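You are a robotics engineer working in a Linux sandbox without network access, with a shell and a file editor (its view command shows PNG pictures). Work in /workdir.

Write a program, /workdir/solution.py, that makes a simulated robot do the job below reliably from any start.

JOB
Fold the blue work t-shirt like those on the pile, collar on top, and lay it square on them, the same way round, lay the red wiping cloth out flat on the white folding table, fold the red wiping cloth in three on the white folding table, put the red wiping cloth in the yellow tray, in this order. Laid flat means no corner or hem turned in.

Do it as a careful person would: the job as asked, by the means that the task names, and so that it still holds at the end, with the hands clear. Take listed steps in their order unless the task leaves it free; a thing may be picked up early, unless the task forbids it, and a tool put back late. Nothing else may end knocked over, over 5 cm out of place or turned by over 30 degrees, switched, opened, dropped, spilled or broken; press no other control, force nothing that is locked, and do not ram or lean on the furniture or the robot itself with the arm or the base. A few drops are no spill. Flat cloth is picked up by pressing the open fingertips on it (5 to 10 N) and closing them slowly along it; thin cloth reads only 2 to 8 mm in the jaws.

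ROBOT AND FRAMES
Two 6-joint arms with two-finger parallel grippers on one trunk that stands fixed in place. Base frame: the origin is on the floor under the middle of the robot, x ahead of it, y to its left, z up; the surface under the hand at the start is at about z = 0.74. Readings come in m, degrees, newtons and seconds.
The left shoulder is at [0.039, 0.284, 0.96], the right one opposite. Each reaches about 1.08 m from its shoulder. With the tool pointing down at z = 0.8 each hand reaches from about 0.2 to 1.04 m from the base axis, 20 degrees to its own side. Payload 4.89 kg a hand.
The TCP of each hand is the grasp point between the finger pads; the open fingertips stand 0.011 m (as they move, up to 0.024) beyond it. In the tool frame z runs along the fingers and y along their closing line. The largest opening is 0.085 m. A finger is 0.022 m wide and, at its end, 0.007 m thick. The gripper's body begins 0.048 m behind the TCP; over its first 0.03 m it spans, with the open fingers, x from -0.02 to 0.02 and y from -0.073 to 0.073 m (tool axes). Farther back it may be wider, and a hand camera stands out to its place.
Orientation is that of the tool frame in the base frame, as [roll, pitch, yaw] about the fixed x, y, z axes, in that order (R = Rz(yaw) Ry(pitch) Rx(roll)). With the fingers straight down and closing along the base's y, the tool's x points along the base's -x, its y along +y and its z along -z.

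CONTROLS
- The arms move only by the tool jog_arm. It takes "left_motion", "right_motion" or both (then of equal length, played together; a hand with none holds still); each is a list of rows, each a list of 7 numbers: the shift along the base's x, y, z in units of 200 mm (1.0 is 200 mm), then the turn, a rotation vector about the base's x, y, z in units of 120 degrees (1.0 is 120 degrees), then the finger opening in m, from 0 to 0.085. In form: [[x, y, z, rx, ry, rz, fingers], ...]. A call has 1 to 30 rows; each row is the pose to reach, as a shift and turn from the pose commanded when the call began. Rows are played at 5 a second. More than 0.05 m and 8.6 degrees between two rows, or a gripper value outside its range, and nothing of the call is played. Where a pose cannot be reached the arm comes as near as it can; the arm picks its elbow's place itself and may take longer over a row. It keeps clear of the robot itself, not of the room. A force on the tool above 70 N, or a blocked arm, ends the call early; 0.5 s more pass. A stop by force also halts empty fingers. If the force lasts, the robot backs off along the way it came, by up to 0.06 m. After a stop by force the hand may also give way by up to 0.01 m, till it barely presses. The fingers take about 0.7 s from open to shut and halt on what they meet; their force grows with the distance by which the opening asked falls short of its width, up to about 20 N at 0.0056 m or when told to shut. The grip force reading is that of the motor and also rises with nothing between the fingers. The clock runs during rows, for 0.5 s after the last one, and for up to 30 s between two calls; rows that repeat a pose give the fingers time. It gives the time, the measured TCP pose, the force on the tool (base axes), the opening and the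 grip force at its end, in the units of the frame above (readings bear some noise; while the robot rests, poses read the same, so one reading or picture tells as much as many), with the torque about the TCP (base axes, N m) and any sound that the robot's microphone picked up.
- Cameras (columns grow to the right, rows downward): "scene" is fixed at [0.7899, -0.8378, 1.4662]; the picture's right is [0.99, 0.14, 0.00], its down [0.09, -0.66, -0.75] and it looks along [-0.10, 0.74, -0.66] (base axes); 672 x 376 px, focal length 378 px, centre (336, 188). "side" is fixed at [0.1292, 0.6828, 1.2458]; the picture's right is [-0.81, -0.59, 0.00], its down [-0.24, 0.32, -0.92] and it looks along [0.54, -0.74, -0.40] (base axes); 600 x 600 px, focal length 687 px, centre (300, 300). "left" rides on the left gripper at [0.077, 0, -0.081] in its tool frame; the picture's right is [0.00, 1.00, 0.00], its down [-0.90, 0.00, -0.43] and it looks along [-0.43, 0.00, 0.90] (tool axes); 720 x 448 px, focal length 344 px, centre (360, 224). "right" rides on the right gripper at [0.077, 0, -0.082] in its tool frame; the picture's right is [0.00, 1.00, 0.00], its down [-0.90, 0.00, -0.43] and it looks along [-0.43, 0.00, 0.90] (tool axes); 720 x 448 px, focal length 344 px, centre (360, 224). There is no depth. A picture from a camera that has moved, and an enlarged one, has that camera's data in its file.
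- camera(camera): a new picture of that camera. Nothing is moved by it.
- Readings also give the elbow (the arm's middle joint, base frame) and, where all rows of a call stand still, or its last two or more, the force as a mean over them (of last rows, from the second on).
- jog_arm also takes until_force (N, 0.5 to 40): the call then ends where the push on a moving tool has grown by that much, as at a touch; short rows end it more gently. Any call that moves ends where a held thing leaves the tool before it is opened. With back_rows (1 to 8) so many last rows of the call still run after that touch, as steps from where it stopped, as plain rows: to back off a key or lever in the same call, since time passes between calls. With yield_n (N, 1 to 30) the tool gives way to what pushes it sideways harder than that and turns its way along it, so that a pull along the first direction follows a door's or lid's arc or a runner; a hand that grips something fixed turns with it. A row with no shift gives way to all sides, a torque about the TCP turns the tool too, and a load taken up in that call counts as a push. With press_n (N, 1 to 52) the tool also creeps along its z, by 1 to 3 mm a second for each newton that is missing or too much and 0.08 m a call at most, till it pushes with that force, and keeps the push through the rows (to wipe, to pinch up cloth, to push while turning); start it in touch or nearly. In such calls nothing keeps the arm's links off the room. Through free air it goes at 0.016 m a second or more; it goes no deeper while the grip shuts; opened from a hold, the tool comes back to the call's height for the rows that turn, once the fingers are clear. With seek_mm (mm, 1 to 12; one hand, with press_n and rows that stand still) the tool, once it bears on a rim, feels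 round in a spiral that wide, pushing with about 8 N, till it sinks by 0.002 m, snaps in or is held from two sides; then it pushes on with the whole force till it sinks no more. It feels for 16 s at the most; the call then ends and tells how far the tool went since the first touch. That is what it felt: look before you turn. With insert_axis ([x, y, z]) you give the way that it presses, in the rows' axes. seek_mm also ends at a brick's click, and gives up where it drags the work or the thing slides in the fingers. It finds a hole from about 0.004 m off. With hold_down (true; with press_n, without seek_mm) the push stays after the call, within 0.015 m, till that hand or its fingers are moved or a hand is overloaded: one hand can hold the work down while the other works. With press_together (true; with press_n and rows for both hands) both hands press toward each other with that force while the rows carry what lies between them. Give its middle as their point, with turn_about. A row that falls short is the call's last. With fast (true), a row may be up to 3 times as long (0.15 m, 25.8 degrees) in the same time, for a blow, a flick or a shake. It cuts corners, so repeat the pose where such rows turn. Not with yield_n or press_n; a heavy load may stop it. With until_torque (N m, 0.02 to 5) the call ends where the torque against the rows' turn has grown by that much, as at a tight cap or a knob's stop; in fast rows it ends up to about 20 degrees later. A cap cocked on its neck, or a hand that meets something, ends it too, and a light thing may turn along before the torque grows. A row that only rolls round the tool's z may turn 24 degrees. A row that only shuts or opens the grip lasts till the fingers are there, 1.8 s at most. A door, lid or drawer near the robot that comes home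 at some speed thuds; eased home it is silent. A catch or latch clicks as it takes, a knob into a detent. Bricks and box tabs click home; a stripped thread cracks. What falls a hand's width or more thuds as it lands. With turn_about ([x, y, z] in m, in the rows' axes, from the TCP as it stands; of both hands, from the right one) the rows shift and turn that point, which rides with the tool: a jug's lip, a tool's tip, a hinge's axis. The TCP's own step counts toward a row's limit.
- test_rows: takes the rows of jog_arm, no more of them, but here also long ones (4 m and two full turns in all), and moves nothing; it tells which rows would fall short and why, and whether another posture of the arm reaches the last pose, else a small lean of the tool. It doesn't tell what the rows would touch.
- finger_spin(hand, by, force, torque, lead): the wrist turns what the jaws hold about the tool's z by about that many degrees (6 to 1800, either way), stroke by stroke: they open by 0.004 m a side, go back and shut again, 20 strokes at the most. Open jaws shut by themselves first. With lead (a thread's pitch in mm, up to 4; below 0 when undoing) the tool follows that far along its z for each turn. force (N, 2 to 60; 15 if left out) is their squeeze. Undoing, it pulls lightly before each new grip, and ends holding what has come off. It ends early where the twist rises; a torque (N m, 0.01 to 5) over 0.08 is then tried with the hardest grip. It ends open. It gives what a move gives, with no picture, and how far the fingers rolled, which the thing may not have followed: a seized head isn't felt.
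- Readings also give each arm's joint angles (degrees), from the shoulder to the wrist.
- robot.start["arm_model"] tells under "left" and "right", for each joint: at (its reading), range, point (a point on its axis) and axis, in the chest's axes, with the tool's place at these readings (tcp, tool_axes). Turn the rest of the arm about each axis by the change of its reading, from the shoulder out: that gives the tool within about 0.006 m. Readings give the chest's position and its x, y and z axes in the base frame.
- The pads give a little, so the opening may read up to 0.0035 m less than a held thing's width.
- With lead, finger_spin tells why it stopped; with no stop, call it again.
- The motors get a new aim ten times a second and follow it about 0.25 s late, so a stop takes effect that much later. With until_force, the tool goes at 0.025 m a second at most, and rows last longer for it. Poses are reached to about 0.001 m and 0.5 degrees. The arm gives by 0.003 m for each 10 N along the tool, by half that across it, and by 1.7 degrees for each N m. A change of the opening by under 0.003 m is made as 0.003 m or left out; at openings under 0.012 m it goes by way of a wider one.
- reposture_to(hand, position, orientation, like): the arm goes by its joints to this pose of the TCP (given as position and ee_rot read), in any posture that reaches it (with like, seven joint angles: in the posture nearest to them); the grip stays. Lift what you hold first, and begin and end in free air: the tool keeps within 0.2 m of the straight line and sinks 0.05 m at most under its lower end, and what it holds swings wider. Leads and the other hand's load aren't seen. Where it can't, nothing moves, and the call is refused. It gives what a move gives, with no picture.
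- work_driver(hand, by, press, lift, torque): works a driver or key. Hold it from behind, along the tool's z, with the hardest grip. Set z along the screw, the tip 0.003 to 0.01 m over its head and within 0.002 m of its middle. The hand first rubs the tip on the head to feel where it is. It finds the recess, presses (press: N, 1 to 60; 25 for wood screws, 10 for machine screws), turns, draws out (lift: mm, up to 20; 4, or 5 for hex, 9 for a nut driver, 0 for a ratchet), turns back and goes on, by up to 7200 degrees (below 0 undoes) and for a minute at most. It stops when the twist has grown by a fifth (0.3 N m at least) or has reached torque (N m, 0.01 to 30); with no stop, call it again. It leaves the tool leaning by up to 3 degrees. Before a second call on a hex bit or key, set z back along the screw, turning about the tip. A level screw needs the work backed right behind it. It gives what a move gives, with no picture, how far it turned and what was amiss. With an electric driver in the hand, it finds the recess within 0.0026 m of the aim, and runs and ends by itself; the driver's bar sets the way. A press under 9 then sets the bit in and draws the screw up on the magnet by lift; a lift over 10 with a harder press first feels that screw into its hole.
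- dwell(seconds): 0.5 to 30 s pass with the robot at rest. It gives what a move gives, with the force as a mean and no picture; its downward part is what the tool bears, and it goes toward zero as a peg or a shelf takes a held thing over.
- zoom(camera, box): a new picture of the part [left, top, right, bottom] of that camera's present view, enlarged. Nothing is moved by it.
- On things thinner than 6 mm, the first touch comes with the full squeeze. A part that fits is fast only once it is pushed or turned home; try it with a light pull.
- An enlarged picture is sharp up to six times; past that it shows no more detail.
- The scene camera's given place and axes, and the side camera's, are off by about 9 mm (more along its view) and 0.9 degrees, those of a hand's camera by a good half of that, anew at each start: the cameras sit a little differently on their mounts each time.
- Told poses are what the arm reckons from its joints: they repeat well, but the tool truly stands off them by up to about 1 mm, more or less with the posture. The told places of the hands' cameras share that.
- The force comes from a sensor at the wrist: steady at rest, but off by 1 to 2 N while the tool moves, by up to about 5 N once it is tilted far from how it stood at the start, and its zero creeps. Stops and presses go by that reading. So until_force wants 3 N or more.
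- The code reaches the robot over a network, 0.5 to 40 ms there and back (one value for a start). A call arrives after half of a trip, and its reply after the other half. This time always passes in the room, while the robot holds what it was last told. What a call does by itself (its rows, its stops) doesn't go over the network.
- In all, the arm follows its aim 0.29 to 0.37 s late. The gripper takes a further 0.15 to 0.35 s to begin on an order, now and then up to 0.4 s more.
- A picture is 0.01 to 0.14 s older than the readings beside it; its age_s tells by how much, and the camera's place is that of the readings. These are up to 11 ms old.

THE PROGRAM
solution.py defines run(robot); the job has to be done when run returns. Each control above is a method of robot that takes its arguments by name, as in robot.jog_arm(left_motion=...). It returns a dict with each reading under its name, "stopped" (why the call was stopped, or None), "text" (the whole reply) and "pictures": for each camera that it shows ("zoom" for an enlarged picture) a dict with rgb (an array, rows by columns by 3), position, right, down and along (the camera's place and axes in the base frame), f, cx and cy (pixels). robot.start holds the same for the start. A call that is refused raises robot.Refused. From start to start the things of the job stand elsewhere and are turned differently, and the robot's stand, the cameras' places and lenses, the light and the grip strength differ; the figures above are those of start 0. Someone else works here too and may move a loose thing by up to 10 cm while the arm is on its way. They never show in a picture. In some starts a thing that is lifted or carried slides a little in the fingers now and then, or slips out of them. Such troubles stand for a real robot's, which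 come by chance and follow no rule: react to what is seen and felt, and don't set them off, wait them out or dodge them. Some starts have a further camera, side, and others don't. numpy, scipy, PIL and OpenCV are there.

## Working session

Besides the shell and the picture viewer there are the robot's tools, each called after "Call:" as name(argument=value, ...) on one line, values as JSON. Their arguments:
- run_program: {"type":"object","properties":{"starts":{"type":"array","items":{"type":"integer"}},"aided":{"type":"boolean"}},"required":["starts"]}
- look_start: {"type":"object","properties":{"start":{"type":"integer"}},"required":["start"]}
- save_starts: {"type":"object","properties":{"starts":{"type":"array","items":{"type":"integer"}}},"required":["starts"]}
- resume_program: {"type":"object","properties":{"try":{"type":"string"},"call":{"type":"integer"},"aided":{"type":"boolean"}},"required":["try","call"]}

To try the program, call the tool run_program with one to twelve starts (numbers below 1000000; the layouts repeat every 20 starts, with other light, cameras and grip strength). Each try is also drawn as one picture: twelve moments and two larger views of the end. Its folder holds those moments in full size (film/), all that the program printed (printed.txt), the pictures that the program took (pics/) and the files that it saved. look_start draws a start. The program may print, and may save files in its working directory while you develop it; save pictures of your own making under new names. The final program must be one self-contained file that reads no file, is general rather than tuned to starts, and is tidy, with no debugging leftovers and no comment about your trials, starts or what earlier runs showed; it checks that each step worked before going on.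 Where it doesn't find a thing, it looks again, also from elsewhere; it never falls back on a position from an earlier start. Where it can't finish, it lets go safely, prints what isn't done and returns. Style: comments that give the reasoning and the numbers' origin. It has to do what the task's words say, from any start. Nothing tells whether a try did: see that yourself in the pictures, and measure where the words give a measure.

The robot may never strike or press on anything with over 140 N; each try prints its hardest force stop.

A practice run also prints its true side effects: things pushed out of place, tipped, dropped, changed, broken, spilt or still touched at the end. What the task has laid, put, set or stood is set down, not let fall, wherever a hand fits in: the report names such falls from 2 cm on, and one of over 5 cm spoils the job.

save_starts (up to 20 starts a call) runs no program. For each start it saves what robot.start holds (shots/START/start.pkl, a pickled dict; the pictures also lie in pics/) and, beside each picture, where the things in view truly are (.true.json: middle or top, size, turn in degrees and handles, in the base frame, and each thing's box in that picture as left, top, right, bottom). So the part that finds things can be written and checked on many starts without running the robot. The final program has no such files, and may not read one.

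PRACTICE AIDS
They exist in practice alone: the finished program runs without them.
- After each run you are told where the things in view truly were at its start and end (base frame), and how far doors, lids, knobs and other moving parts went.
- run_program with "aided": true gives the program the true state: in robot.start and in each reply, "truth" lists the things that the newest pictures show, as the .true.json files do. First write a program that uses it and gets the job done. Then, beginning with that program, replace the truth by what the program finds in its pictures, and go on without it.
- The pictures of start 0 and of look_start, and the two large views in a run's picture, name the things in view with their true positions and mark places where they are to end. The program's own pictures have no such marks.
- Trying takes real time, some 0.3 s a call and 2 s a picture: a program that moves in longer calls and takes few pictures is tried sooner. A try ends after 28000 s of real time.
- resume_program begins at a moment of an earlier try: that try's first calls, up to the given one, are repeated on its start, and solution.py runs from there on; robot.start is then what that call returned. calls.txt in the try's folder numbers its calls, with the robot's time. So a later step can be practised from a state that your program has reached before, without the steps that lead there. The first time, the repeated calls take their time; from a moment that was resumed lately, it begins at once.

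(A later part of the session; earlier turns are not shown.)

View /workdir/dev/m.png

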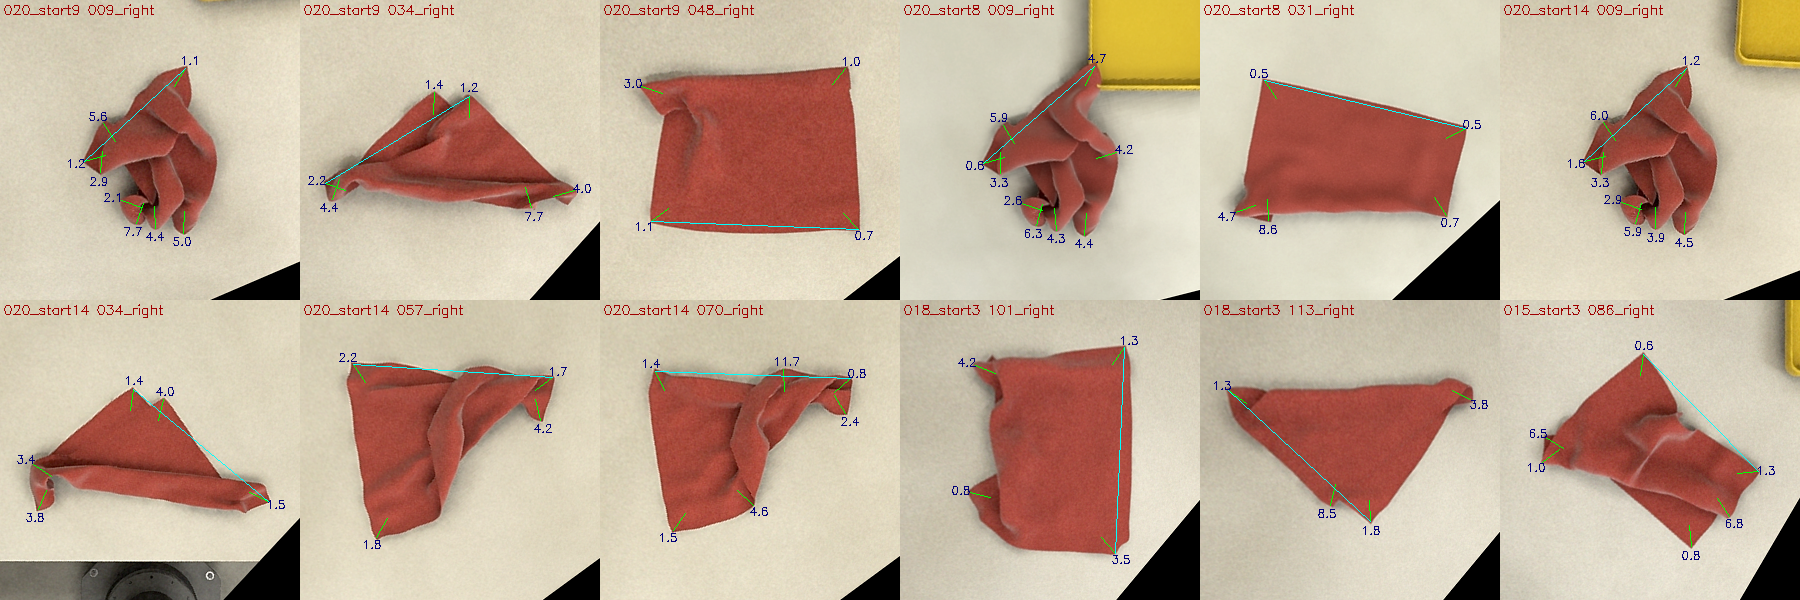

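Call:
run_program(starts=[8,9,14], aided=true)

```text
start 8: the program ran to its end; ended at 44 s after 16 calls; force stops 0; side effects: wiper is still touched; picture: runs/021_start8/film.png
truly, at the start (base frame, m): blue work t-shirt middle [0.618, 0.06, 0.742], its own corners (two of the hem, then the upper outer ends) [[0.251, 0.309, 0.742], [0.251, -0.189, 0.742], [0.801, -0.302, 0.741], [0.8, 0.422, 0.741]], the middle of its top edge [0.931, 0.06, 0.742], 100% lying open; red wiping cloth middle [0.482, -0.31, 0.757], its own corners [[0.422, -0.255, 0.741], [0.376, -0.346, 0.741], [0.614, -0.357, 0.773], [0.478, -0.2, 0.741]], 33% lying open; white folding table top [0.605, 0.063, 0.74], turned 90.0 degrees; wiper tray top [0.755, -0.445, 0.744], turned -90.0 degrees; yellow tray middle [0.755, -0.445, 0.755], turned -90.0 degrees
truly, at the end (base frame, m): blue work t-shirt middle [0.812, 0.45, 0.782], its own corners (two of the hem, then the upper outer ends) [[0.764, 0.463, 0.741], [0.804, 0.482, 0.741], [0.892, 0.426, 0.741], [0.833, 0.551, 0.741]], the middle of its top edge [0.86, 0.528, 0.752], 13% lying open; red wiping cloth middle [0.544, 0.076, 0.756], its own corners [[0.415, 0.108, 0.741], [0.441, -0.044, 0.742], [0.694, 0.084, 0.741], [0.544, 0.155, 0.757]], 49% lying open; white folding table top [0.605, 0.063, 0.74], turned 90.0 degrees; wiper tray top [0.755, -0.445, 0.744], turned -90.0 degrees; folded blue t-shirt middle [0.445, 0.474, 0.769], turned -86.0 degrees; folded blue t-shirt middle [0.45, 0.481, 0.75], turned -89.0 degrees
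tuck
cloth [ 0.486 -0.329] area 0.0245 box 37. 0.19 0.202 fill 0.637 shade 0.6909766 corners 1.4 2.3 3.4 3.4 4.3
cloth [0.545 0.056] area 0.0390 box 32.75 0.272 0.186 fill 0.77 shade 0.8850459 corners 0.5 0.8 1.0 3.6
run:989 | flatten_cloth:847 | draw_out:773 Interrupted('the pinch is empty')

start 9: the program ran to its end; ended at 56 s after 18 calls; force stops 0; side effects: none; picture: runs/021_start9/film.png
truly, at the start (base frame, m): blue work t-shirt middle [0.568, 0.11, 0.742], its own corners (two of the hem, then the upper outer ends) [[0.201, 0.359, 0.742], [0.201, -0.139, 0.742], [0.75, -0.252, 0.741], [0.75, 0.472, 0.741]], the middle of its top edge [0.882, 0.11, 0.742], 100% lying open; red wiping cloth middle [0.433, -0.26, 0.756], its own corners [[0.372, -0.206, 0.741], [0.326, -0.296, 0.741], [0.564, -0.299, 0.741], [0.429, -0.152, 0.741]], 34% lying open; white folding table top [0.555, 0.112, 0.74], turned 90.0 degrees; wiper tray top [0.762, -0.474, 0.744], turned 5.0 degrees; yellow tray middle [0.762, -0.474, 0.755], turned 5.0 degrees; green lead middle [0.421, -0.66, 0.743]
truly, at the end (base frame, m): blue work t-shirt middle [0.76, 0.506, 0.776], its own corners (two of the hem, then the upper outer ends) [[0.653, 0.456, 0.751], [0.72, 0.409, 0.744], [0.782, 0.477, 0.755], [0.715, 0.627, 0.749]], the middle of its top edge [0.885, 0.532, 0.751], 24% lying open; red wiping cloth middle [0.613, -0.018, 0.744], its own corners [[0.461, 0.096, 0.741], [0.524, -0.144, 0.741], [0.732, -0.13, 0.741], [0.752, 0.105, 0.743]], 80% lying open; white folding table top [0.555, 0.112, 0.74], turned 90.0 degrees; wiper tray top [0.762, -0.474, 0.744], turned 5.0 degrees
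z
cloth [ 0.435 -0.272] area 0.0248 box 39.25 0.192 0.191 fill 0.673 shade 0.70967764 corners 1.0 1.4 2.6 3.2 3.8
apart 0.189 body -1.
cloth [ 0.614 -0.014] area 0.0610 box 3.25 0.286 0.242 fill 0.88 shade 0.8621381 corners 0.5 1.0 4.5 6.0
smooth
run:989 | flatten_cloth:844 | smooth_out:818 | move:153 Interrupted('a pose was out of reach')

start 14: the program ran to its end; ended at 171 s after 62 calls; force stops 0; side effects: none; picture: runs/021_start14/film.png
truly, at the start (base frame, m): blue work t-shirt middle [0.718, 0.16, 0.742], its own corners (two of the hem, then the upper outer ends) [[0.351, 0.409, 0.742], [0.351, -0.089, 0.742], [0.901, -0.202, 0.741], [0.9, 0.522, 0.741]], the middle of its top edge [1.031, 0.16, 0.742], 100% lying open; red wiping cloth middle [0.583, -0.209, 0.756], its own corners [[0.522, -0.156, 0.741], [0.476, -0.246, 0.741], [0.714, -0.249, 0.741], [0.579, -0.102, 0.741]], 34% lying open; white folding table top [0.705, 0.163, 0.74], turned 90.0 degrees; wiper tray top [0.883, -0.418, 0.744], turned 87.0 degrees; yellow tray middle [0.883, -0.418, 0.755], turned 87.0 degrees; green lead middle [0.571, -0.61, 0.743]; green plug middle [0.461, -0.578, 0.747], turned 90.0 degrees; folded blue t-shirt middle [0.555, 0.613, 0.769], turned -89.0 degrees
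truly, at the end (base frame, m): blue work t-shirt middle [0.825, 0.559, 0.786], its own corners (two of the hem, then the upper outer ends) [[0.789, 0.525, 0.742], [0.86, 0.623, 0.742], [0.852, 0.587, 0.745], [0.769, 0.679, 0.743]], the middle of its top edge [0.884, 0.542, 0.745], 13% lying open; red wiping cloth middle [0.879, -0.397, 0.753], its own corners [[0.994, -0.453, 0.751], [0.744, -0.426, 0.763], [0.784, -0.406, 0.751], [0.989, -0.439, 0.745]], 43% lying open; white folding table top [0.705, 0.163, 0.74], turned 90.0 degrees; wiper tray top [0.883, -0.418, 0.744], turned 87.0 degrees; folded blue t-shirt middle [0.555, 0.613, 0.769], turned -89.0 degrees; folded blue t-shirt middle [0.56, 0.619, 0.75], turned -92.0 degrees
over
cloth [ 0.585 -0.223] area 0.0249 box 38.75 0.194 0.192 fill 0.666 shade 0.7000694 corners 1.4 1.5 1.9 3.4 4.3
apart 0.165 body -1.
cloth [ 0.659 -0.002] area 0.0573 box 2. 0.274 0.25 fill 0.836 shade 0.87402475 corners 0.5 1.8 3.0 4.7 5.3
apart 0.209 body 1.
cloth [0.526 0.002] area 0.0707 box -1.25 0.283 0.266 fill 0.938 shade 0.932899 corners 1.6 1.7 1.7 7.7
smooth
cloth [ 0.611 -0.003] area 0.0764 box 0. 0.296 0.264 fill 0.977 shade 0.936829 corners 0.8 1.2 1.2 1.3
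cloth [0.569 0.001] area 0.0478 box 3.25 0.185 0.268 fill 0.964 shade 0.87290645 corners 0.4 1.0 1.0 1.1
cloth [0.619 0.01 ] area 0.0189 box -3. 0.074 0.268 fill 0.953 shade 0.7689098 corners 0.6 0.8 0.8 2.4
tray [ 0.885 -0.42 ] -3.75 0.356 0.192
cloth [ 0.889 -0.397] area 0.0309 box -10.75 0.263 0.138 fill 0.852 shade 0.61500597 corners
```

```bash
cd /workdir; ls; ls dev dev/src runs; wc -l dev/src/*; cat dev/src/a_motion.py
```

```text
dev
pics
runs
shots
solution.py
start0
dev:
__pycache__
build.py
e1.py
e2.py
e3.py
exp_fold1.py
lib.py
m.png
m1.png
mont.py
ortho.py
oview.py
packs.py
s1.py
scenes0.png
scenes1.png
sides.png
sol.py
src
t_cal.py
t_col.py
t_corn.py
t_edge.py
t_pile.py
t_reach.py
var

dev/src:
a_motion.py
b_sight.py
c_shirt.py
d_cloth.py
z_dev.py

runs:
002_start0
003_start0
003_start14
003_start19
004_start0
005_start0
005_start11
005_start14
005_start19
005_start3
005_start8
006_start8
007_start8
008_start8
009_start8
010_start0
010_start1
010_start12
010_start13
010_start15
010_start19
010_start2
010_start3
010_start4
010_start5
010_start8
010_start9
011_start12
011_start19
011_start3
012_start20
012_start40
012_start60
013_start14
013_start2
013_start9
014_start14
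014_start3
014_start8
015_start14
015_start3
015_start8
016_start3
017_start3
018_start3
019_start14
019_start8
019_start9
020_start14
020_start8
020_start9
021_start14
021_start8
021_start9
  165 dev/src/a_motion.py
  215 dev/src/b_sight.py
  244 dev/src/c_shirt.py
  301 dev/src/d_cloth.py
   56 dev/src/z_dev.py
  981 total
from collections import namedtuple
from itertools import combinations

import cv2
import numpy as np
from scipy import ndimage
from scipy.optimize import least_squares
from scipy.spatial.transform import Rotation

HANDS = ("left", "right")
TABLE = 0.74        # height of the table top, from the robot's description
OPEN = 0.085        # the largest finger opening
SHOULDERS = {"left": np.array([0.06, 0.42]), "right": np.array([0.06, -0.42])}   # the arms' upright axes
UP = np.array([0.0, 0.0, 1.0])


class Unfinished(Exception):
    """A step of the job can't be done."""


class Interrupted(Exception):
    """A move ended early: by force, out of reach, or because the cloth left the fingers."""


# ---------------------------------------------------------------------------- geometry

def heading(degrees):
    return np.array([np.cos(np.radians(degrees)), np.sin(np.radians(degrees))])


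def bearing(vector):
    return np.degrees(np.arctan2(vector[1], vector[0]))


def wrapped(degrees):
    return (degrees + 180) % 360 - 180


def at(xy, height):
    """The point that lies `height` above the table at xy."""
    return np.array([xy[0], xy[1], TABLE + height])


class Frame:
    """Level axes laid on a thing: u runs along `yaw`, v to the left of it."""

    def __init__(self, origin, yaw):
        self.origin, self.yaw = np.array(origin[:2], float), yaw
        self.u, self.v = heading(yaw), heading(yaw + 90)

    def place(self, u, v):
        return self.origin + u * self.u + v * self.v

    def local(self, points):
        return (points - self.origin) @ self.u, (points - self.origin) @ self.v


def tool(yaw=0.0, lean=0.0, roll=0.0):
    """Fingers down, closing across the heading `yaw`, the hand camera behind them.

    `lean` swings the fingertips along that heading, `roll` to its left.
    """
    return Rotation.from_euler("ZXY", [yaw, roll, 180 - lean], degrees=True)


# ---------------------------------------------------------------------------- moving

TIP = 0.0245        # the shut fingertips stand this far beyond the TCP
ROW_STEP = 0.045    # with the TCP's swing about the tips, under the 0.05 m that a row may take
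ROW_TURN = 8.3      # under the 8.6 degrees that a row may take

# A hand's pose by the place of its shut fingertips. None keeps what the hand has.
Pose = namedtuple("Pose", "tip turn gap", defaults=(None, None, None))


def touching(point, turn, gap):
    """The pose in which the lowest edge of fingers opened by `gap` is at `point`."""
    # The fingers swing on links: wide open they end 0.011 m beyond the TCP.
    shorter = TIP - np.interp(gap, [0, 0.02, 0.05, 0.07, OPEN], [TIP, 0.0238, 0.0205, 0.016, 0.011])
    across, _, along = turn.as_matrix().T
    # A leaning finger, 0.022 m wide, meets the table with a corner.
    return Pose(point + shorter * along + 0.011 * abs(across[2]) * UP, turn, gap)


class Arms:
    """Both arms, moved through lists of poses in the base frame."""

    def __init__(self, robot):
        self.robot = robot
        self.reading = robot.start
        self.asked = {hand: 0.0 if robot.start[hand + "_gripper_force"] > 10 else min(self.gap(hand), OPEN)
                      for hand in HANDS}

    def turn(self, hand):
        return Rotation.from_euler("xyz", self.reading[hand + "_ee_rot"], degrees=True)

    def tip(self, hand):
        return self.reading[hand + "_position"] + TIP * self.turn(hand).apply(UP)

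    def gap(self, hand):
        return self.reading[hand + "_finger_gap"]

    def pose(self, hand):
        return Pose(self.tip(hand), self.turn(hand), self.asked[hand])

    def _rows(self, ways, step):
        """Cuts the hands' ways into rows; the hands pass their n-th poses together."""
        now = {hand: self.pose(hand) for hand in ways}
        rows = {hand: [now[hand]] for hand in ways}
        for poses in zip(*ways.values()):
            goal = {hand: Pose(*(old if new is None else new for old, new in zip(now[hand], pose)))
                    for hand, pose in zip(ways, poses)}
            swing = {hand: (goal[hand].turn * now[hand].turn.inv()).as_rotvec(degrees=True) for hand in ways}
            count = max(max(np.linalg.norm(goal[hand].tip - now[hand].tip) / step,
                            np.linalg.norm(swing[hand]) / ROW_TURN, 1) for hand in ways)
            for hand in ways:
                a, b = now[hand], goal[hand]
                rows[hand] += [Pose(a.tip + k * (b.tip - a.tip),
                                    Rotation.from_rotvec(k * swing[hand], degrees=True) * a.turn,
                                    a.gap + k * (b.gap - a.gap))
                               for k in np.linspace(0, 1, int(np.ceil(count)) + 1)[1:]]
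            now = goal
        return rows

    @staticmethod
    def _encode(start, pose):
        shift = pose.tip - start.tip - TIP * (pose.turn.apply(UP) - start.turn.apply(UP))
        swing = (pose.turn * start.turn.inv()).as_rotvec(degrees=True)
        return [*map(float, shift / 0.2), *map(float, swing / 120), float(np.clip(pose.gap, 0, OPEN))]

    def move(self, step=ROW_STEP, feel=None, **ways):
        """Moves the named hands, each to a pose or through a list of poses.

        `feel` holds jog_arm's force options; such a move may end anywhere on its way.
        Any other move that doesn't arrive raises Interrupted.
        """
        ways = {hand: way if isinstance(way, list) else [way] for hand, way in ways.items()}
        longest = max(map(len, ways.values()))
        rows = self._rows({hand: way + [Pose()] * (longest - len(way)) for hand, way in ways.items()}, step)
        for first in range(0, len(next(iter(rows.values()))) - 1, 30):
            part = {hand: rows[hand][first:first + 31] for hand in rows}
            motions = {hand + "_motion": [self._encode(poses[0], pose) for pose in poses[1:]]
                       for hand, poses in part.items()}
            self.reading = self.robot.jog_arm(**motions, **(feel or {}))
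            self.asked.update({hand: poses[-1].gap for hand, poses in part.items()})
            trace(self, part, feel)  # DEV
            if feel:
                if self.reading["stopped"]:
                    return
            elif self.reading["stopped"]:
                raise Interrupted(self.reading["stopped"])
            elif any(np.linalg.norm(self.tip(hand) - poses[-1].tip) > 0.02 for hand, poses in part.items()):
                raise Interrupted("a pose was out of reach")

    def holds(self, hand):
        """Empty fingers read under 1 mm; pinched cloth reads 2 to 8 mm."""
        return self.asked[hand] == 0 and self.gap(hand) > 0.0012

    def pinch(self, **poses):
        """From `poses` just over flat cloth: presses the open fingertips on it and shuts them slowly."""
        self.move(step=0.025, **poses)
        closing = {hand: [Pose(gap=pose.gap * share) for share in (1, 0.5, 0)]
                   for hand, pose in poses.items()}
        self.move(feel=dict(press_n=7, insert_axis=[0, 0, -1]), **closing)   # the middle of 5 to 10 N
        return all(self.holds(hand) for hand in poses)
```

```bash
cd /workdir; cat dev/src/b_sight.py
```

```text
# ---------------------------------------------------------------------------- seeing

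# Pictures are projected on a map of level cells that covers all that the arms can reach.
CELL = 0.002
MAP_X, MAP_Y = np.meshgrid(np.arange(0.1, 1.2, CELL), np.arange(-0.85, 0.95, CELL), indexing="ij")
MAP = np.dstack([MAP_X, MAP_Y])
CAMERA = np.array([0.077, 0.0, -0.081 - TIP])   # a hand camera's place from the fingertips, tool axes

Box = namedtuple("Box", "frame length width")   # a rectangle about its middle; length runs along u


def disc(radius):
    size = 2 * int(round(radius / CELL)) + 1
    return cv2.getStructuringElement(cv2.MORPH_ELLIPSE, (size, size))


def grown(mask, by):
    return cv2.dilate(mask.astype(np.uint8), disc(by)) > 0


def opened(mask, radius):
    """The mask without its parts that are narrower than twice the radius."""
    return cv2.morphologyEx(mask.astype(np.uint8), cv2.MORPH_OPEN, disc(radius)) > 0


def area(mask):
    return np.count_nonzero(mask) * CELL ** 2


def patches(mask, least):
    """The mask's connected parts of at least the area `least`, the largest first."""
    labels, _ = ndimage.label(mask)
    sizes = np.bincount(labels.ravel())[1:] * CELL ** 2
    return [labels == k + 1 for k in np.argsort(-sizes) if sizes[k] >= least]


def cell_of(points):
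    """Row and column on the map of points on the table."""
    cells = np.round((np.asarray(points)[..., :2] - MAP[0, 0]) / CELL).astype(int)
    return np.clip(cells[..., 0], 0, MAP.shape[0] - 1), np.clip(cells[..., 1], 0, MAP.shape[1] - 1)


class View:
    """One picture of a hand camera, sorted into colours."""

    def __init__(self, hand, picture):
        self.hand, self.picture = hand, picture
        image = cv2.GaussianBlur(picture["rgb"].astype(np.float32), (0, 0), 0.8) + 6   # 6: quiets dark grain
        light = image.mean(axis=2)
        pale = image.max(axis=2) < 1.45 * image.min(axis=2)
        # The white table is the brightest pale thing in view. Colour ratios against it don't depend
        # on exposure, cast or shade; each limit lies about halfway between the thing and the table.
        white = np.median(image[pale & (light >= np.percentile(light[pale], 75))], axis=0)
        red, green, blue = np.log(image / white).transpose(2, 0, 1)
        self.light = light / white.mean()
        self.colour = {"blue": blue - red > 0.22,
                       "red": (red - green > 0.33) & (green - blue < 0.4 * (red - green)),
                       "yellow": (green - blue > 0.65) & (red - green < 0.35)}
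        # The hand's own fingers are dark and rise from the picture's lower edge, by a third of it.
        fingers = (self.light < 0.6) & ~np.any(list(self.colour.values()), axis=0)
        fingers[:int(0.6 * len(fingers))] = False
        fingers = cv2.morphologyEx(fingers.astype(np.uint8), cv2.MORPH_OPEN, np.ones((9, 9), np.uint8))
        self.clear = cv2.dilate(fingers, np.ones((15, 15), np.uint8)) == 0

    def camera(self, error):
        """The camera's true place and axes, given the error (shift, turn) of its mount."""
        axes = np.array([self.picture[name] for name in ("right", "down", "along")])
        return self.picture["position"] + error[:3] @ axes, Rotation.from_rotvec(error[3:]).as_matrix() @ axes

    def pixels(self, points, error):
        place, axes = self.camera(error)
        seen = (points - place) @ axes.T
        centre = np.array([self.picture["cx"], self.picture["cy"]]) - 0.5
        return centre + self.picture["f"] * seen[..., :2] / np.maximum(seen[..., 2:], 1e-3)

    def points(self, pixels, height, error):
        place, axes = self.camera(error)
        centre = np.array([self.picture["cx"], self.picture["cy"]]) - 0.5
        rays = np.c_[(pixels - centre) / self.picture["f"], np.ones(len(pixels))] @ axes
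        return place + rays * (TABLE + height - place[2]) / np.minimum(rays[:, 2:], -1e-3)


class Eyes:
    """Takes pictures with the hand cameras and lays them on the map."""

    def __init__(self, arms):
        self.arms = arms
        self.error = {hand: np.zeros(6) for hand in HANDS}

    @staticmethod
    def viewpoint(xy, height, yaw, lean=-10):
        """The pose with the camera `height` over xy.

        The camera looks 25 degrees ahead of the fingers and the part of its picture that they leave
        free is centred 15 degrees back, so at a lean of -10 that part lies right below it.
        """
        turn = tool(yaw, lean)
        return Pose(at(xy, height) - turn.apply(CAMERA), turn, OPEN)

    @classmethod
    def toward(cls, hand, xy, height):
        """A viewpoint on xy from the hand's own side: above it, or as near to that as the arm easily gets."""
        way = xy - SHOULDERS[hand]
        back = max(0, np.linalg.norm(way) - 0.61)
        return cls.viewpoint(xy - back * heading(bearing(way)), height, bearing(way),
                             np.degrees(np.arctan2(back, height)) - 14)

    def shoot(self, hand):
        reply = self.arms.robot.camera(camera=hand)
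        tell(reply)  # DEV
        return View(hand, reply["pictures"][hand])

    def look(self, **poses):
        # The repeated pose lets the arm settle: a picture is older than the readings beside it.
        self.arms.move(**{hand: [pose, pose] for hand, pose in poses.items()})
        return [self.shoot(hand) for hand in poses]

    def project(self, view, images, height):
        """The images, which belong to the view, as they lie on the map at this height; 0 outside it."""
        cells = np.dstack([MAP, np.full(MAP.shape[:2], TABLE + height)])
        pixels = view.pixels(cells, self.error[view.hand]).astype(np.float32)
        return [cv2.remap(image.astype(np.float32), pixels, None, cv2.INTER_LINEAR) for image in images]

    def chart(self, views, colour, height):
        """Where most of the views that see a cell show this colour, and which cells any of them sees."""
        votes, seen = sum(np.array(self.project(view, [view.colour[colour] & view.clear, view.clear], height))
                          for view in views)
        return (votes > seen / 2) & (seen > 0.5), seen > 0.5

    def calibrate(self, views, flat):
        """Finds the mounts' errors that make the views agree on the blue outlines inside `flat`."""
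        fields, outlines = [], []
        for view in views:
            blue = view.colour["blue"]
            field = ndimage.distance_transform_edt(blue) - ndimage.distance_transform_edt(~blue)
            fields.append(ndimage.gaussian_filter(field - 0.5 * np.sign(field), 1))
            inner = ndimage.binary_erosion(view.clear, iterations=6)
            pixels = np.argwhere((field == 1) & inner)[::6, ::-1].astype(float)
            outlines.append(pixels[flat[cell_of(view.points(pixels, 0.002, np.zeros(6)))]])

        def sample(image, pixels):
            return ndimage.map_coordinates(image, pixels.T[::-1], order=1)

        def carried(i, j, pixels, errors):
            error = dict(zip(HANDS, errors.reshape(2, 6)))
            return views[j].pixels(views[i].points(pixels, 0.002, error[views[i].hand]), error[views[j].hand])

        def misfit(errors, pairs):
            gaps = [sample(fields[j], carried(i, j, pixels, errors)) - sample(fields[i], pixels)
                    for i, j, pixels in pairs]
            # The mounts are said to be off by about 5 mm and 0.5 degrees.
            return np.concatenate(gaps + [errors / np.tile([0.005] * 3 + [0.009] * 3, 2)])

        errors = np.zeros(12)
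        for leeway in (20, 5):   # pixels: first what the given mounts allow, then only close matches
            pairs = []
            for i, j in np.argwhere(~np.eye(len(views), dtype=bool)):
                there = carried(i, j, outlines[i], errors)
                inner = ndimage.binary_erosion(views[j].clear, iterations=leeway)
                match = (sample(inner.astype(float), there) > 0.99) & (abs(sample(fields[j], there)) < leeway)
                pairs.append((i, j, outlines[i][match]))
            errors = least_squares(misfit, errors, args=(pairs,), loss="soft_l1", f_scale=leeway / 8,
                                   x_scale=0.005, max_nfev=20).x
        self.error = dict(zip(HANDS, errors.reshape(2, 6)))


def fit_box(mask, yaw=0.0, spread=20):
    """The smallest rectangle round the mask that is turned by at most `spread` from `yaw`."""
    points = MAP[mask & ~ndimage.binary_erosion(mask)]
    boxes = []
    for angle in yaw + np.arange(-spread, spread + 0.1, 0.25):
        frame = Frame((0, 0), angle)
        (u0, u1), (v0, v1) = (np.percentile(along, [2, 98]) for along in frame.local(points))
        boxes.append(Box(Frame(frame.place((u0 + u1) / 2, (v0 + v1) / 2), angle), u1 - u0 + CELL, v1 - v0 + CELL))
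    return min(boxes, key=lambda box: box.length * box.width)


def garments(eyes, views, height):
    """The blue garments on the map with their prints filled in, and the middles of their yellow prints."""
    blue, _ = eyes.chart(views, "blue", height)
    yellow, _ = eyes.chart(views, "yellow", height)
    whole = opened(ndimage.binary_fill_holes(blue), 0.004)
    prints = [MAP[patch].mean(axis=0) for patch in patches(ndimage.binary_fill_holes(yellow & whole), 0.001)]
    return whole, prints


def mirrored(mask, frame):
    """The mask mirrored about the frame's u axis."""
    u, v = frame.local(MAP)
    return mask[cell_of(frame.origin + u[..., None] * frame.u - v[..., None] * frame.v)]


def find_flat_shirt(eyes, views):
    """The spread shirt's footprint and a frame on its middle line, with u toward the collar.

    The pile may touch the shirt, so the shirt is taken as what is symmetric about its own print.
    """
    whole, prints = garments(eyes, views, 0.002)
    depth = ndimage.distance_transform_edt(whole) * CELL
    # A print on the pile is at most half the pile's width from its edge, the spread shirt's much more.
    prints = [middle for middle in prints if depth[cell_of(middle)] > 0.17]
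    if not prints:
        return None
    middle = max(prints, key=lambda point: depth[cell_of(point)])
    points = MAP[whole][::17]

    def symmetry(frame):
        u, v = frame.local(points)
        return whole[cell_of(frame.origin + np.outer(u, frame.u) - np.outer(v, frame.v))].sum()

    frame = max((Frame(middle, yaw) for yaw in np.arange(-45, 45, 0.25)), key=symmetry)
    shirt = patches(opened(whole & grown(mirrored(whole, frame), 0.006), 0.01), 0.2)
    return (shirt[0], frame) if shirt else None
```

```bash
cd /workdir; cat dev/src/c_shirt.py
```

```text
# ---------------------------------------------------------------------------- the shirt

FRINGE = 0.003      # a colour's outline falls about a pixel and half a cell inside the true edge
PILE_RIM = 0.03     # height of the pile's outline; seen from above, 1 cm of error is 2 % in size
# Both hands can serve a pile that is this far ahead and no farther left: the right arm reaches over
# its far edge, and at its near edge the left hand stays clear of its own shoulder.
PILE_X, PILE_Y = 0.515, 0.38
RIGHT_REST = Pose(np.array([0.38, -0.28, TABLE + 0.25]), tool(), OPEN)


def survey(eyes):
    """Six views of the table, three from each camera, turned so that the mounts' errors show."""
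    views = []
    for yaw, left, right in ((0, (0.48, 0.30), (0.48, -0.25)),
                             (80, (0.62, 0.45), (0.62, -0.08)),
                             (155, (0.74, 0.22), (0.72, -0.28))):
        views += eyes.look(left=eyes.viewpoint(left, 0.56, -yaw, -15), right=eyes.viewpoint(right, 0.56, yaw, -15))
    eyes.arms.move(left=eyes.viewpoint((0.6, 0.4), 0.56, -90), right=eyes.viewpoint((0.5, -0.25), 0.45, 60))
    return views


def find_pile(eyes, views, shirt=None):
    """The pile's rectangle; `shirt` is a footprint to leave out."""
    whole, prints = garments(eyes, views, PILE_RIM)
    if shirt is not None:
        whole &= ~shirt
    for patch in patches(opened(whole, 0.015), 0.05):
        box = fit_box(patch)
        if box.length < 0.5 and any(patch[cell_of(middle)] for middle in prints):
            return Box(box.frame, box.length + 2 * FRINGE, box.width + 2 * FRINGE)
    return None


def look_at_pile(eyes, near, shirt=None):
    for aside in (0, 0.05):
        views = eyes.look(left=eyes.viewpoint(near + [0, aside], 0.6, -90, -13))
        pile = find_pile(eyes, views, shirt)
        if pile:
            note('pile', pile.frame.origin, pile.frame.yaw, pile.length, pile.width)  # DEV
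            return pile
    raise Unfinished("the pile can't be seen")


class Outline:
    """A shirt that lies along the frame's u axis, measured from its footprint."""

    def __init__(self, mask, frame):
        self.mask, self.frame = mask, frame
        self.u, self.v = frame.local(MAP[mask])
        self.hem = np.percentile(self.u, 0.5) - FRINGE
        self.top = self.u.max()

    def edge(self, side, u):
        """v of the left (side 1) or right (side -1) edge at u."""
        return side * (np.max(side * self.v[abs(self.u - u) < 0.01]) + FRINGE)

    def ends(self, v):
        """u of the hem and of the shoulder on the lengthwise line at v."""
        line = self.u[abs(self.v - v) < 0.006]
        return line.min() - FRINGE, line.max() + FRINGE


def look_at_shirt(eyes, shirt, pile):
    """The shirt as it lies now; the frame's middle line runs through its print."""
    middle = shirt.frame.place((shirt.hem + shirt.top) / 2, 0.03)
    views = eyes.look(left=eyes.viewpoint(middle, 0.56, -90, -13), right=RIGHT_REST)[:1]
    whole, prints = garments(eyes, views, 0.004)
    u, v = pile.frame.local(MAP)
    whole &= (abs(u) > pile.length / 2 + 0.015) | (abs(v) > pile.width / 2 + 0.015)
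    mask = patches(opened(whole, 0.006), 0.1)[0]
    middle = [point for point in prints if mask[cell_of(point)]][0]
    now = Outline(mask, Frame(middle, shirt.frame.yaw))
    note('shirt', middle, 'hem', now.hem, 'top', now.top, 'edges', np.array([[now.edge(s, now.hem + k) for k in (0.03, 0.15, 0.3, 0.45, 0.55, 0.62)] for s in (-1, 1)]), say=True)  # DEV
    return now


def tuck_side(arms, shirt, side, near_v, far_v, draw=0.0):
    """Folds one side under, along the line from near_v at the hem to far_v at the shoulder.

    Both ends of the line are pinched, raised inward at 45 degrees till the flap hangs free, and
    brought back the same way: the flap is laid down first and the body on it, so the print stays on
    top and the shirt never has to be turned over. Then the shirt is drawn outward by `draw`.
    """
    frame = shirt.frame
    near = at(frame.place(shirt.ends(near_v)[0] + 0.03, near_v), 0.005)
    far = at(frame.place(shirt.ends(far_v)[1] - 0.04, far_v), 0.005)
    along, outward = np.r_[frame.u, 0], side * np.r_[frame.v, 0]

    # The hands lean apart along the line and roll apart across it, so that the arms pass each other.
    def far_turn(roll):
        return tool(frame.yaw, 30, roll)

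    def near_turn(roll):
        return tool(frame.yaw, -30, roll)

    def station(far_in, far_up, far_roll, near_in, near_up, near_roll):
        a, b = far - far_in * outward + far_up * UP, near - near_in * outward + near_up * UP
        across = (a - b) - ((a - b) @ along) * along
        spare = np.sqrt((np.linalg.norm(far - near) + 0.004) ** 2 - across @ across) - (a - b) @ along
        return Pose(a + spare / 2 * along, far_turn(far_roll)), Pose(b - spare / 2 * along, near_turn(near_roll))

    left, right = touching(far, far_turn(0), 0.05), touching(near, near_turn(0), 0.05)
    arms.move(left=[left._replace(tip=far + [-0.15, 0.05, 0.3]), Pose(), left._replace(tip=left.tip + 0.03 * UP)],
              right=[right._replace(tip=near + [0, -0.08, 0.06]), right._replace(tip=right.tip + 0.02 * UP), Pose()])
    if not arms.pinch(left=left, right=right):
        raise Interrupted("the pinch is empty")
    far[2], near[2] = arms.tip("left")[2], arms.tip("right")[2]
    # The flap is 0.23 m wide at the sleeve and 0.11 m at the hem.
    way = [station(0.02, 0.04, -10, 0.015, 0.03, 20),
           station(0.08, 0.10, -25, 0.06, 0.07, 45),
           station(0.21, 0.23, -30, 0.14, 0.15, 45),
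           station(0.08, 0.10, -30, 0.07, 0.075, 45 if side < 0 else 25)]
    last_rolls = (-10, 25) if side < 0 else (-25, 0)
    way.append(station(0.02, 0.02, last_rolls[0], 0.02, 0.02, last_rolls[1]))
    if draw > 0.005:
        way.append(station(0.02 - draw, 0.02, last_rolls[0], 0.02 - draw, 0.02, last_rolls[1]))
    arms.move(step=0.04, left=[pair[0] for pair in way], right=[pair[1] for pair in way])
    far, near = arms.tip("left"), arms.tip("right")
    loose = [Pose(gap=0.035)] * 2
    arms.move(left=loose + [Pose(far + 0.02 * outward + 0.08 * UP), Pose(far + [-0.1, 0.03, 0.2])],
              right=loose + [Pose(near + 0.01 * outward + 0.035 * UP), Pose(near + [0, -0.15, 0.1])])


def draw_pile(arms, eyes, pile, goal, shirt):
    """Slides the pile to `goal` with the open fingertips pressed on it. Returns it and its height."""
    height = None
    for _ in range(4):
        shift = goal - pile.frame.origin
        if height and abs(shift[0]) < 0.02 and -0.015 < shift[1] < 0.03:
            break
        over = touching(at(pile.frame.origin + 0.1 * shift, (height or 0.05) + 0.012), tool(-90), OPEN)
        arms.move(left=[over._replace(tip=over.tip + 0.06 * UP), over])
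        arms.move(feel=dict(until_force=5), left=Pose(over.tip - 0.05 * UP))
        # Pressed with 12 N the pile holds to the fingertips better than to the table.
        arms.move(feel=dict(press_n=12), left=[Pose()] * 3)
        height = arms.tip("left")[2] - touching(at(goal, 0), tool(-90), OPEN).tip[2] + 0.002
        note('height', height)  # DEV
        arms.move(step=0.02, feel=dict(press_n=12), left=[Pose(arms.tip("left") + np.r_[shift, 0]), Pose()])
        arms.move(left=Pose(arms.tip("left") + 0.04 * UP))
        pile = look_at_pile(eyes, goal, grown(shirt.mask, 0.004))
    return pile, height


def lay_on_pile(arms, strip, pile, height):
    """Lifts the strip by its middle, so that it hangs doubled, and lays it on the pile toward the robot."""
    frame = strip.frame
    fold = strip.top - pile.length - 0.002
    middle = (strip.edge(1, fold) + strip.edge(-1, fold)) / 2
    spread = P['spread']
    grips = {"left": touching(at(frame.place(fold, middle + spread), 0.009), tool(frame.yaw - 90, P['ll']), 0.06),
             "right": touching(at(frame.place(fold, middle - spread), 0.009), tool(frame.yaw + 90, 30), 0.06)}
    arms.move(**{hand: [pose._replace(tip=pose.tip + 0.12 * UP), pose._replace(tip=pose.tip + 0.03 * UP)]
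                 for hand, pose in grips.items()})
    if not arms.pinch(**grips):
        raise Interrupted("the pinch is empty")
    sides = {hand: frame.local(arms.tip(hand)[:2])[1] - middle for hand in HANDS}

    def station(base, u, v, up, roll):
        # The right hand points forward as it rises: only so does its arm reach that far.
        return (Pose(at(base.place(u, v + sides["left"] + 0.002), up), tool(base.yaw - 90, P['ll'])),
                Pose(at(base.place(u, v + sides["right"] - 0.002), up), tool(base.yaw + 90, 30 + roll / 6, -roll)))

    far = pile.length / 2 + 0.012
    ahead = min(0.2, 0.76 - frame.place(fold, 0)[0])
    way = [station(frame, fold + 0.01, middle, 0.04, 0),
           station(frame, fold + ahead, middle, 0.37, 45),
           station(frame, fold + ahead, middle, height + pile.length + 0.02, 55),
           station(pile.frame, far, 0, height + pile.length + 0.02, 68)]
    arms.move(step=0.04, left=[pair[0] for pair in way], right=[pair[1] for pair in way])
    arms.robot.camera(camera='side') if 'side' in arms.robot.start['pictures'] else 0  # DEV
    way = [station(pile.frame, far, 0, height + pile.length - 0.005, 68),
           station(pile.frame, far - 0.04, 0, height + pile.length - 0.055, 60),
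           station(pile.frame, far - 0.2, 0, height + pile.length - 0.2, 27),
           station(pile.frame, -pile.length / 2 + 0.022, 0, height + 0.022, 0)]
    arms.move(step=0.04, left=[pair[0] for pair in way], right=[pair[1] for pair in way])
    back = np.r_[-0.015 * pile.frame.u, 0.08]
    arms.move(**{hand: [Pose(gap=0.035)] * 2 + [Pose(arms.tip(hand) + 0.005 * UP), Pose(arms.tip(hand) + back)]
                 for hand in HANDS})
    arms.move(right=RIGHT_REST, left=Pose(arms.tip("left") + [0.1, 0, 0.1]))


def push_pile(arms, pile, yaw, distance):
    """Pushes the pile along the heading `yaw` with the open fingertips against its foot."""
    ahead = heading(yaw)
    reach = abs(ahead @ pile.frame.u) * pile.length / 2 + abs(ahead @ pile.frame.v) * pile.width / 2
    # Leaning 15 degrees, the fingers touch only the bottom shirt, and the camera stands over the pile.
    turn = tool(yaw % 360 - 180, -15)
    start = touching(at(pile.frame.origin - (reach + 0.045) * ahead, 0.005), turn, OPEN)
    end = start.tip + np.r_[(distance + 0.045 - 0.011) * ahead, 0]   # 0.011: half a finger's width
    arms.move(left=[start._replace(tip=start.tip + 0.12 * UP), start])
    arms.move(step=0.02, left=Pose(end))
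    arms.move(left=[Pose(end - np.r_[0.025 * ahead, 0]), Pose(end + np.r_[-0.04 * ahead, 0.12])])


def return_pile(arms, eyes, pile, stack, home):
    """Pushes the pile back to the frame `home`; `stack` is its outline with the new shirt on it."""
    for _ in range(3):
        start = pile.frame.origin
        for yaw in (home.yaw + 180, home.yaw + 90):
            distance = (home.origin - pile.frame.origin) @ heading(yaw)
            if distance > 0.015:
                push_pile(arms, pile, yaw, distance)
                pile = pile._replace(frame=Frame(pile.frame.origin + distance * heading(yaw), home.yaw))
        before, stack = stack, look_at_pile(eyes, pile.frame.origin)
        pile = pile._replace(frame=Frame(start + stack.frame.origin - before.frame.origin, home.yaw))
        if np.linalg.norm(pile.frame.origin - home.origin) < 0.025:
            break
    return pile


def fold_shirt(arms, eyes):
    views = survey(eyes)
    mask, frame = find_flat_shirt(eyes, views)
    others = opened(garments(eyes, views, 0.002)[0] & ~grown(mask, 0.01), 0.02)
    eyes.calibrate(views, grown(mask, 0.03) & ~grown(others, 0.04))
    shirt = Outline(*find_flat_shirt(eyes, views))
    pile = find_pile(eyes, views, shirt.mask)
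    pile = look_at_pile(eyes, pile.frame.origin, grown(shirt.mask, 0.004))
    note('shirt', shirt.frame.origin, shirt.frame.yaw, shirt.hem, shirt.top, 'pile', pile.frame.origin, pile.frame.yaw, pile.length, pile.width, say=True)  # DEV
    half = pile.width / 2 - 0.001
    shirt0 = shirt  # DEV
    draw = np.clip(shirt.frame.origin[1] + 2 * half + 0.05 - PILE_Y, 0.03, 0.12)
    tuck_side(arms, shirt, -1, -half + 0.008, -half + 0.002, draw)
    shirt = look_at_shirt(eyes, shirt, pile)
    tuck_side(arms, shirt, 1, half - 0.002, half - 0.002, 0.025)
    shirt = look_at_shirt(eyes, shirt, pile)
    pile = look_at_pile(eyes, pile.frame.origin, grown(shirt.mask, 0.004))
    home = pile.frame
    beside = MAP[shirt.mask]
    beside = beside[abs(beside[:, 0] - PILE_X) < pile.length / 2, 1].max() + half + 0.02
    goal = np.array([max(PILE_X, home.origin[0]), beside])
    pile, height = draw_pile(arms, eyes, pile, goal, shirt)
    lay_on_pile(arms, shirt, pile, height)
    note('before', pile.frame.origin, pile.frame.yaw, pile.length, pile.width, say=True)  # DEV
    stack = look_at_pile(eyes, pile.frame.origin)
    note('after', stack.frame.origin, stack.frame.yaw, stack.length, stack.width, say=True)  # DEV
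    eyes.look(right=Pose(at(pile.frame.origin + [-0.02, -0.33], 0.11), tool(90, 45), OPEN))  # DEV
    arms.move(right=RIGHT_REST)  # DEV
    if P.get('stop'): return  # DEV
    pile = return_pile(arms, eyes, pile, stack, home)
    eyes.spot = shirt0  # DEV
    note('home', home.origin, home.yaw, 'now', pile.frame.origin, pile.frame.yaw, say=True)  # DEV
```

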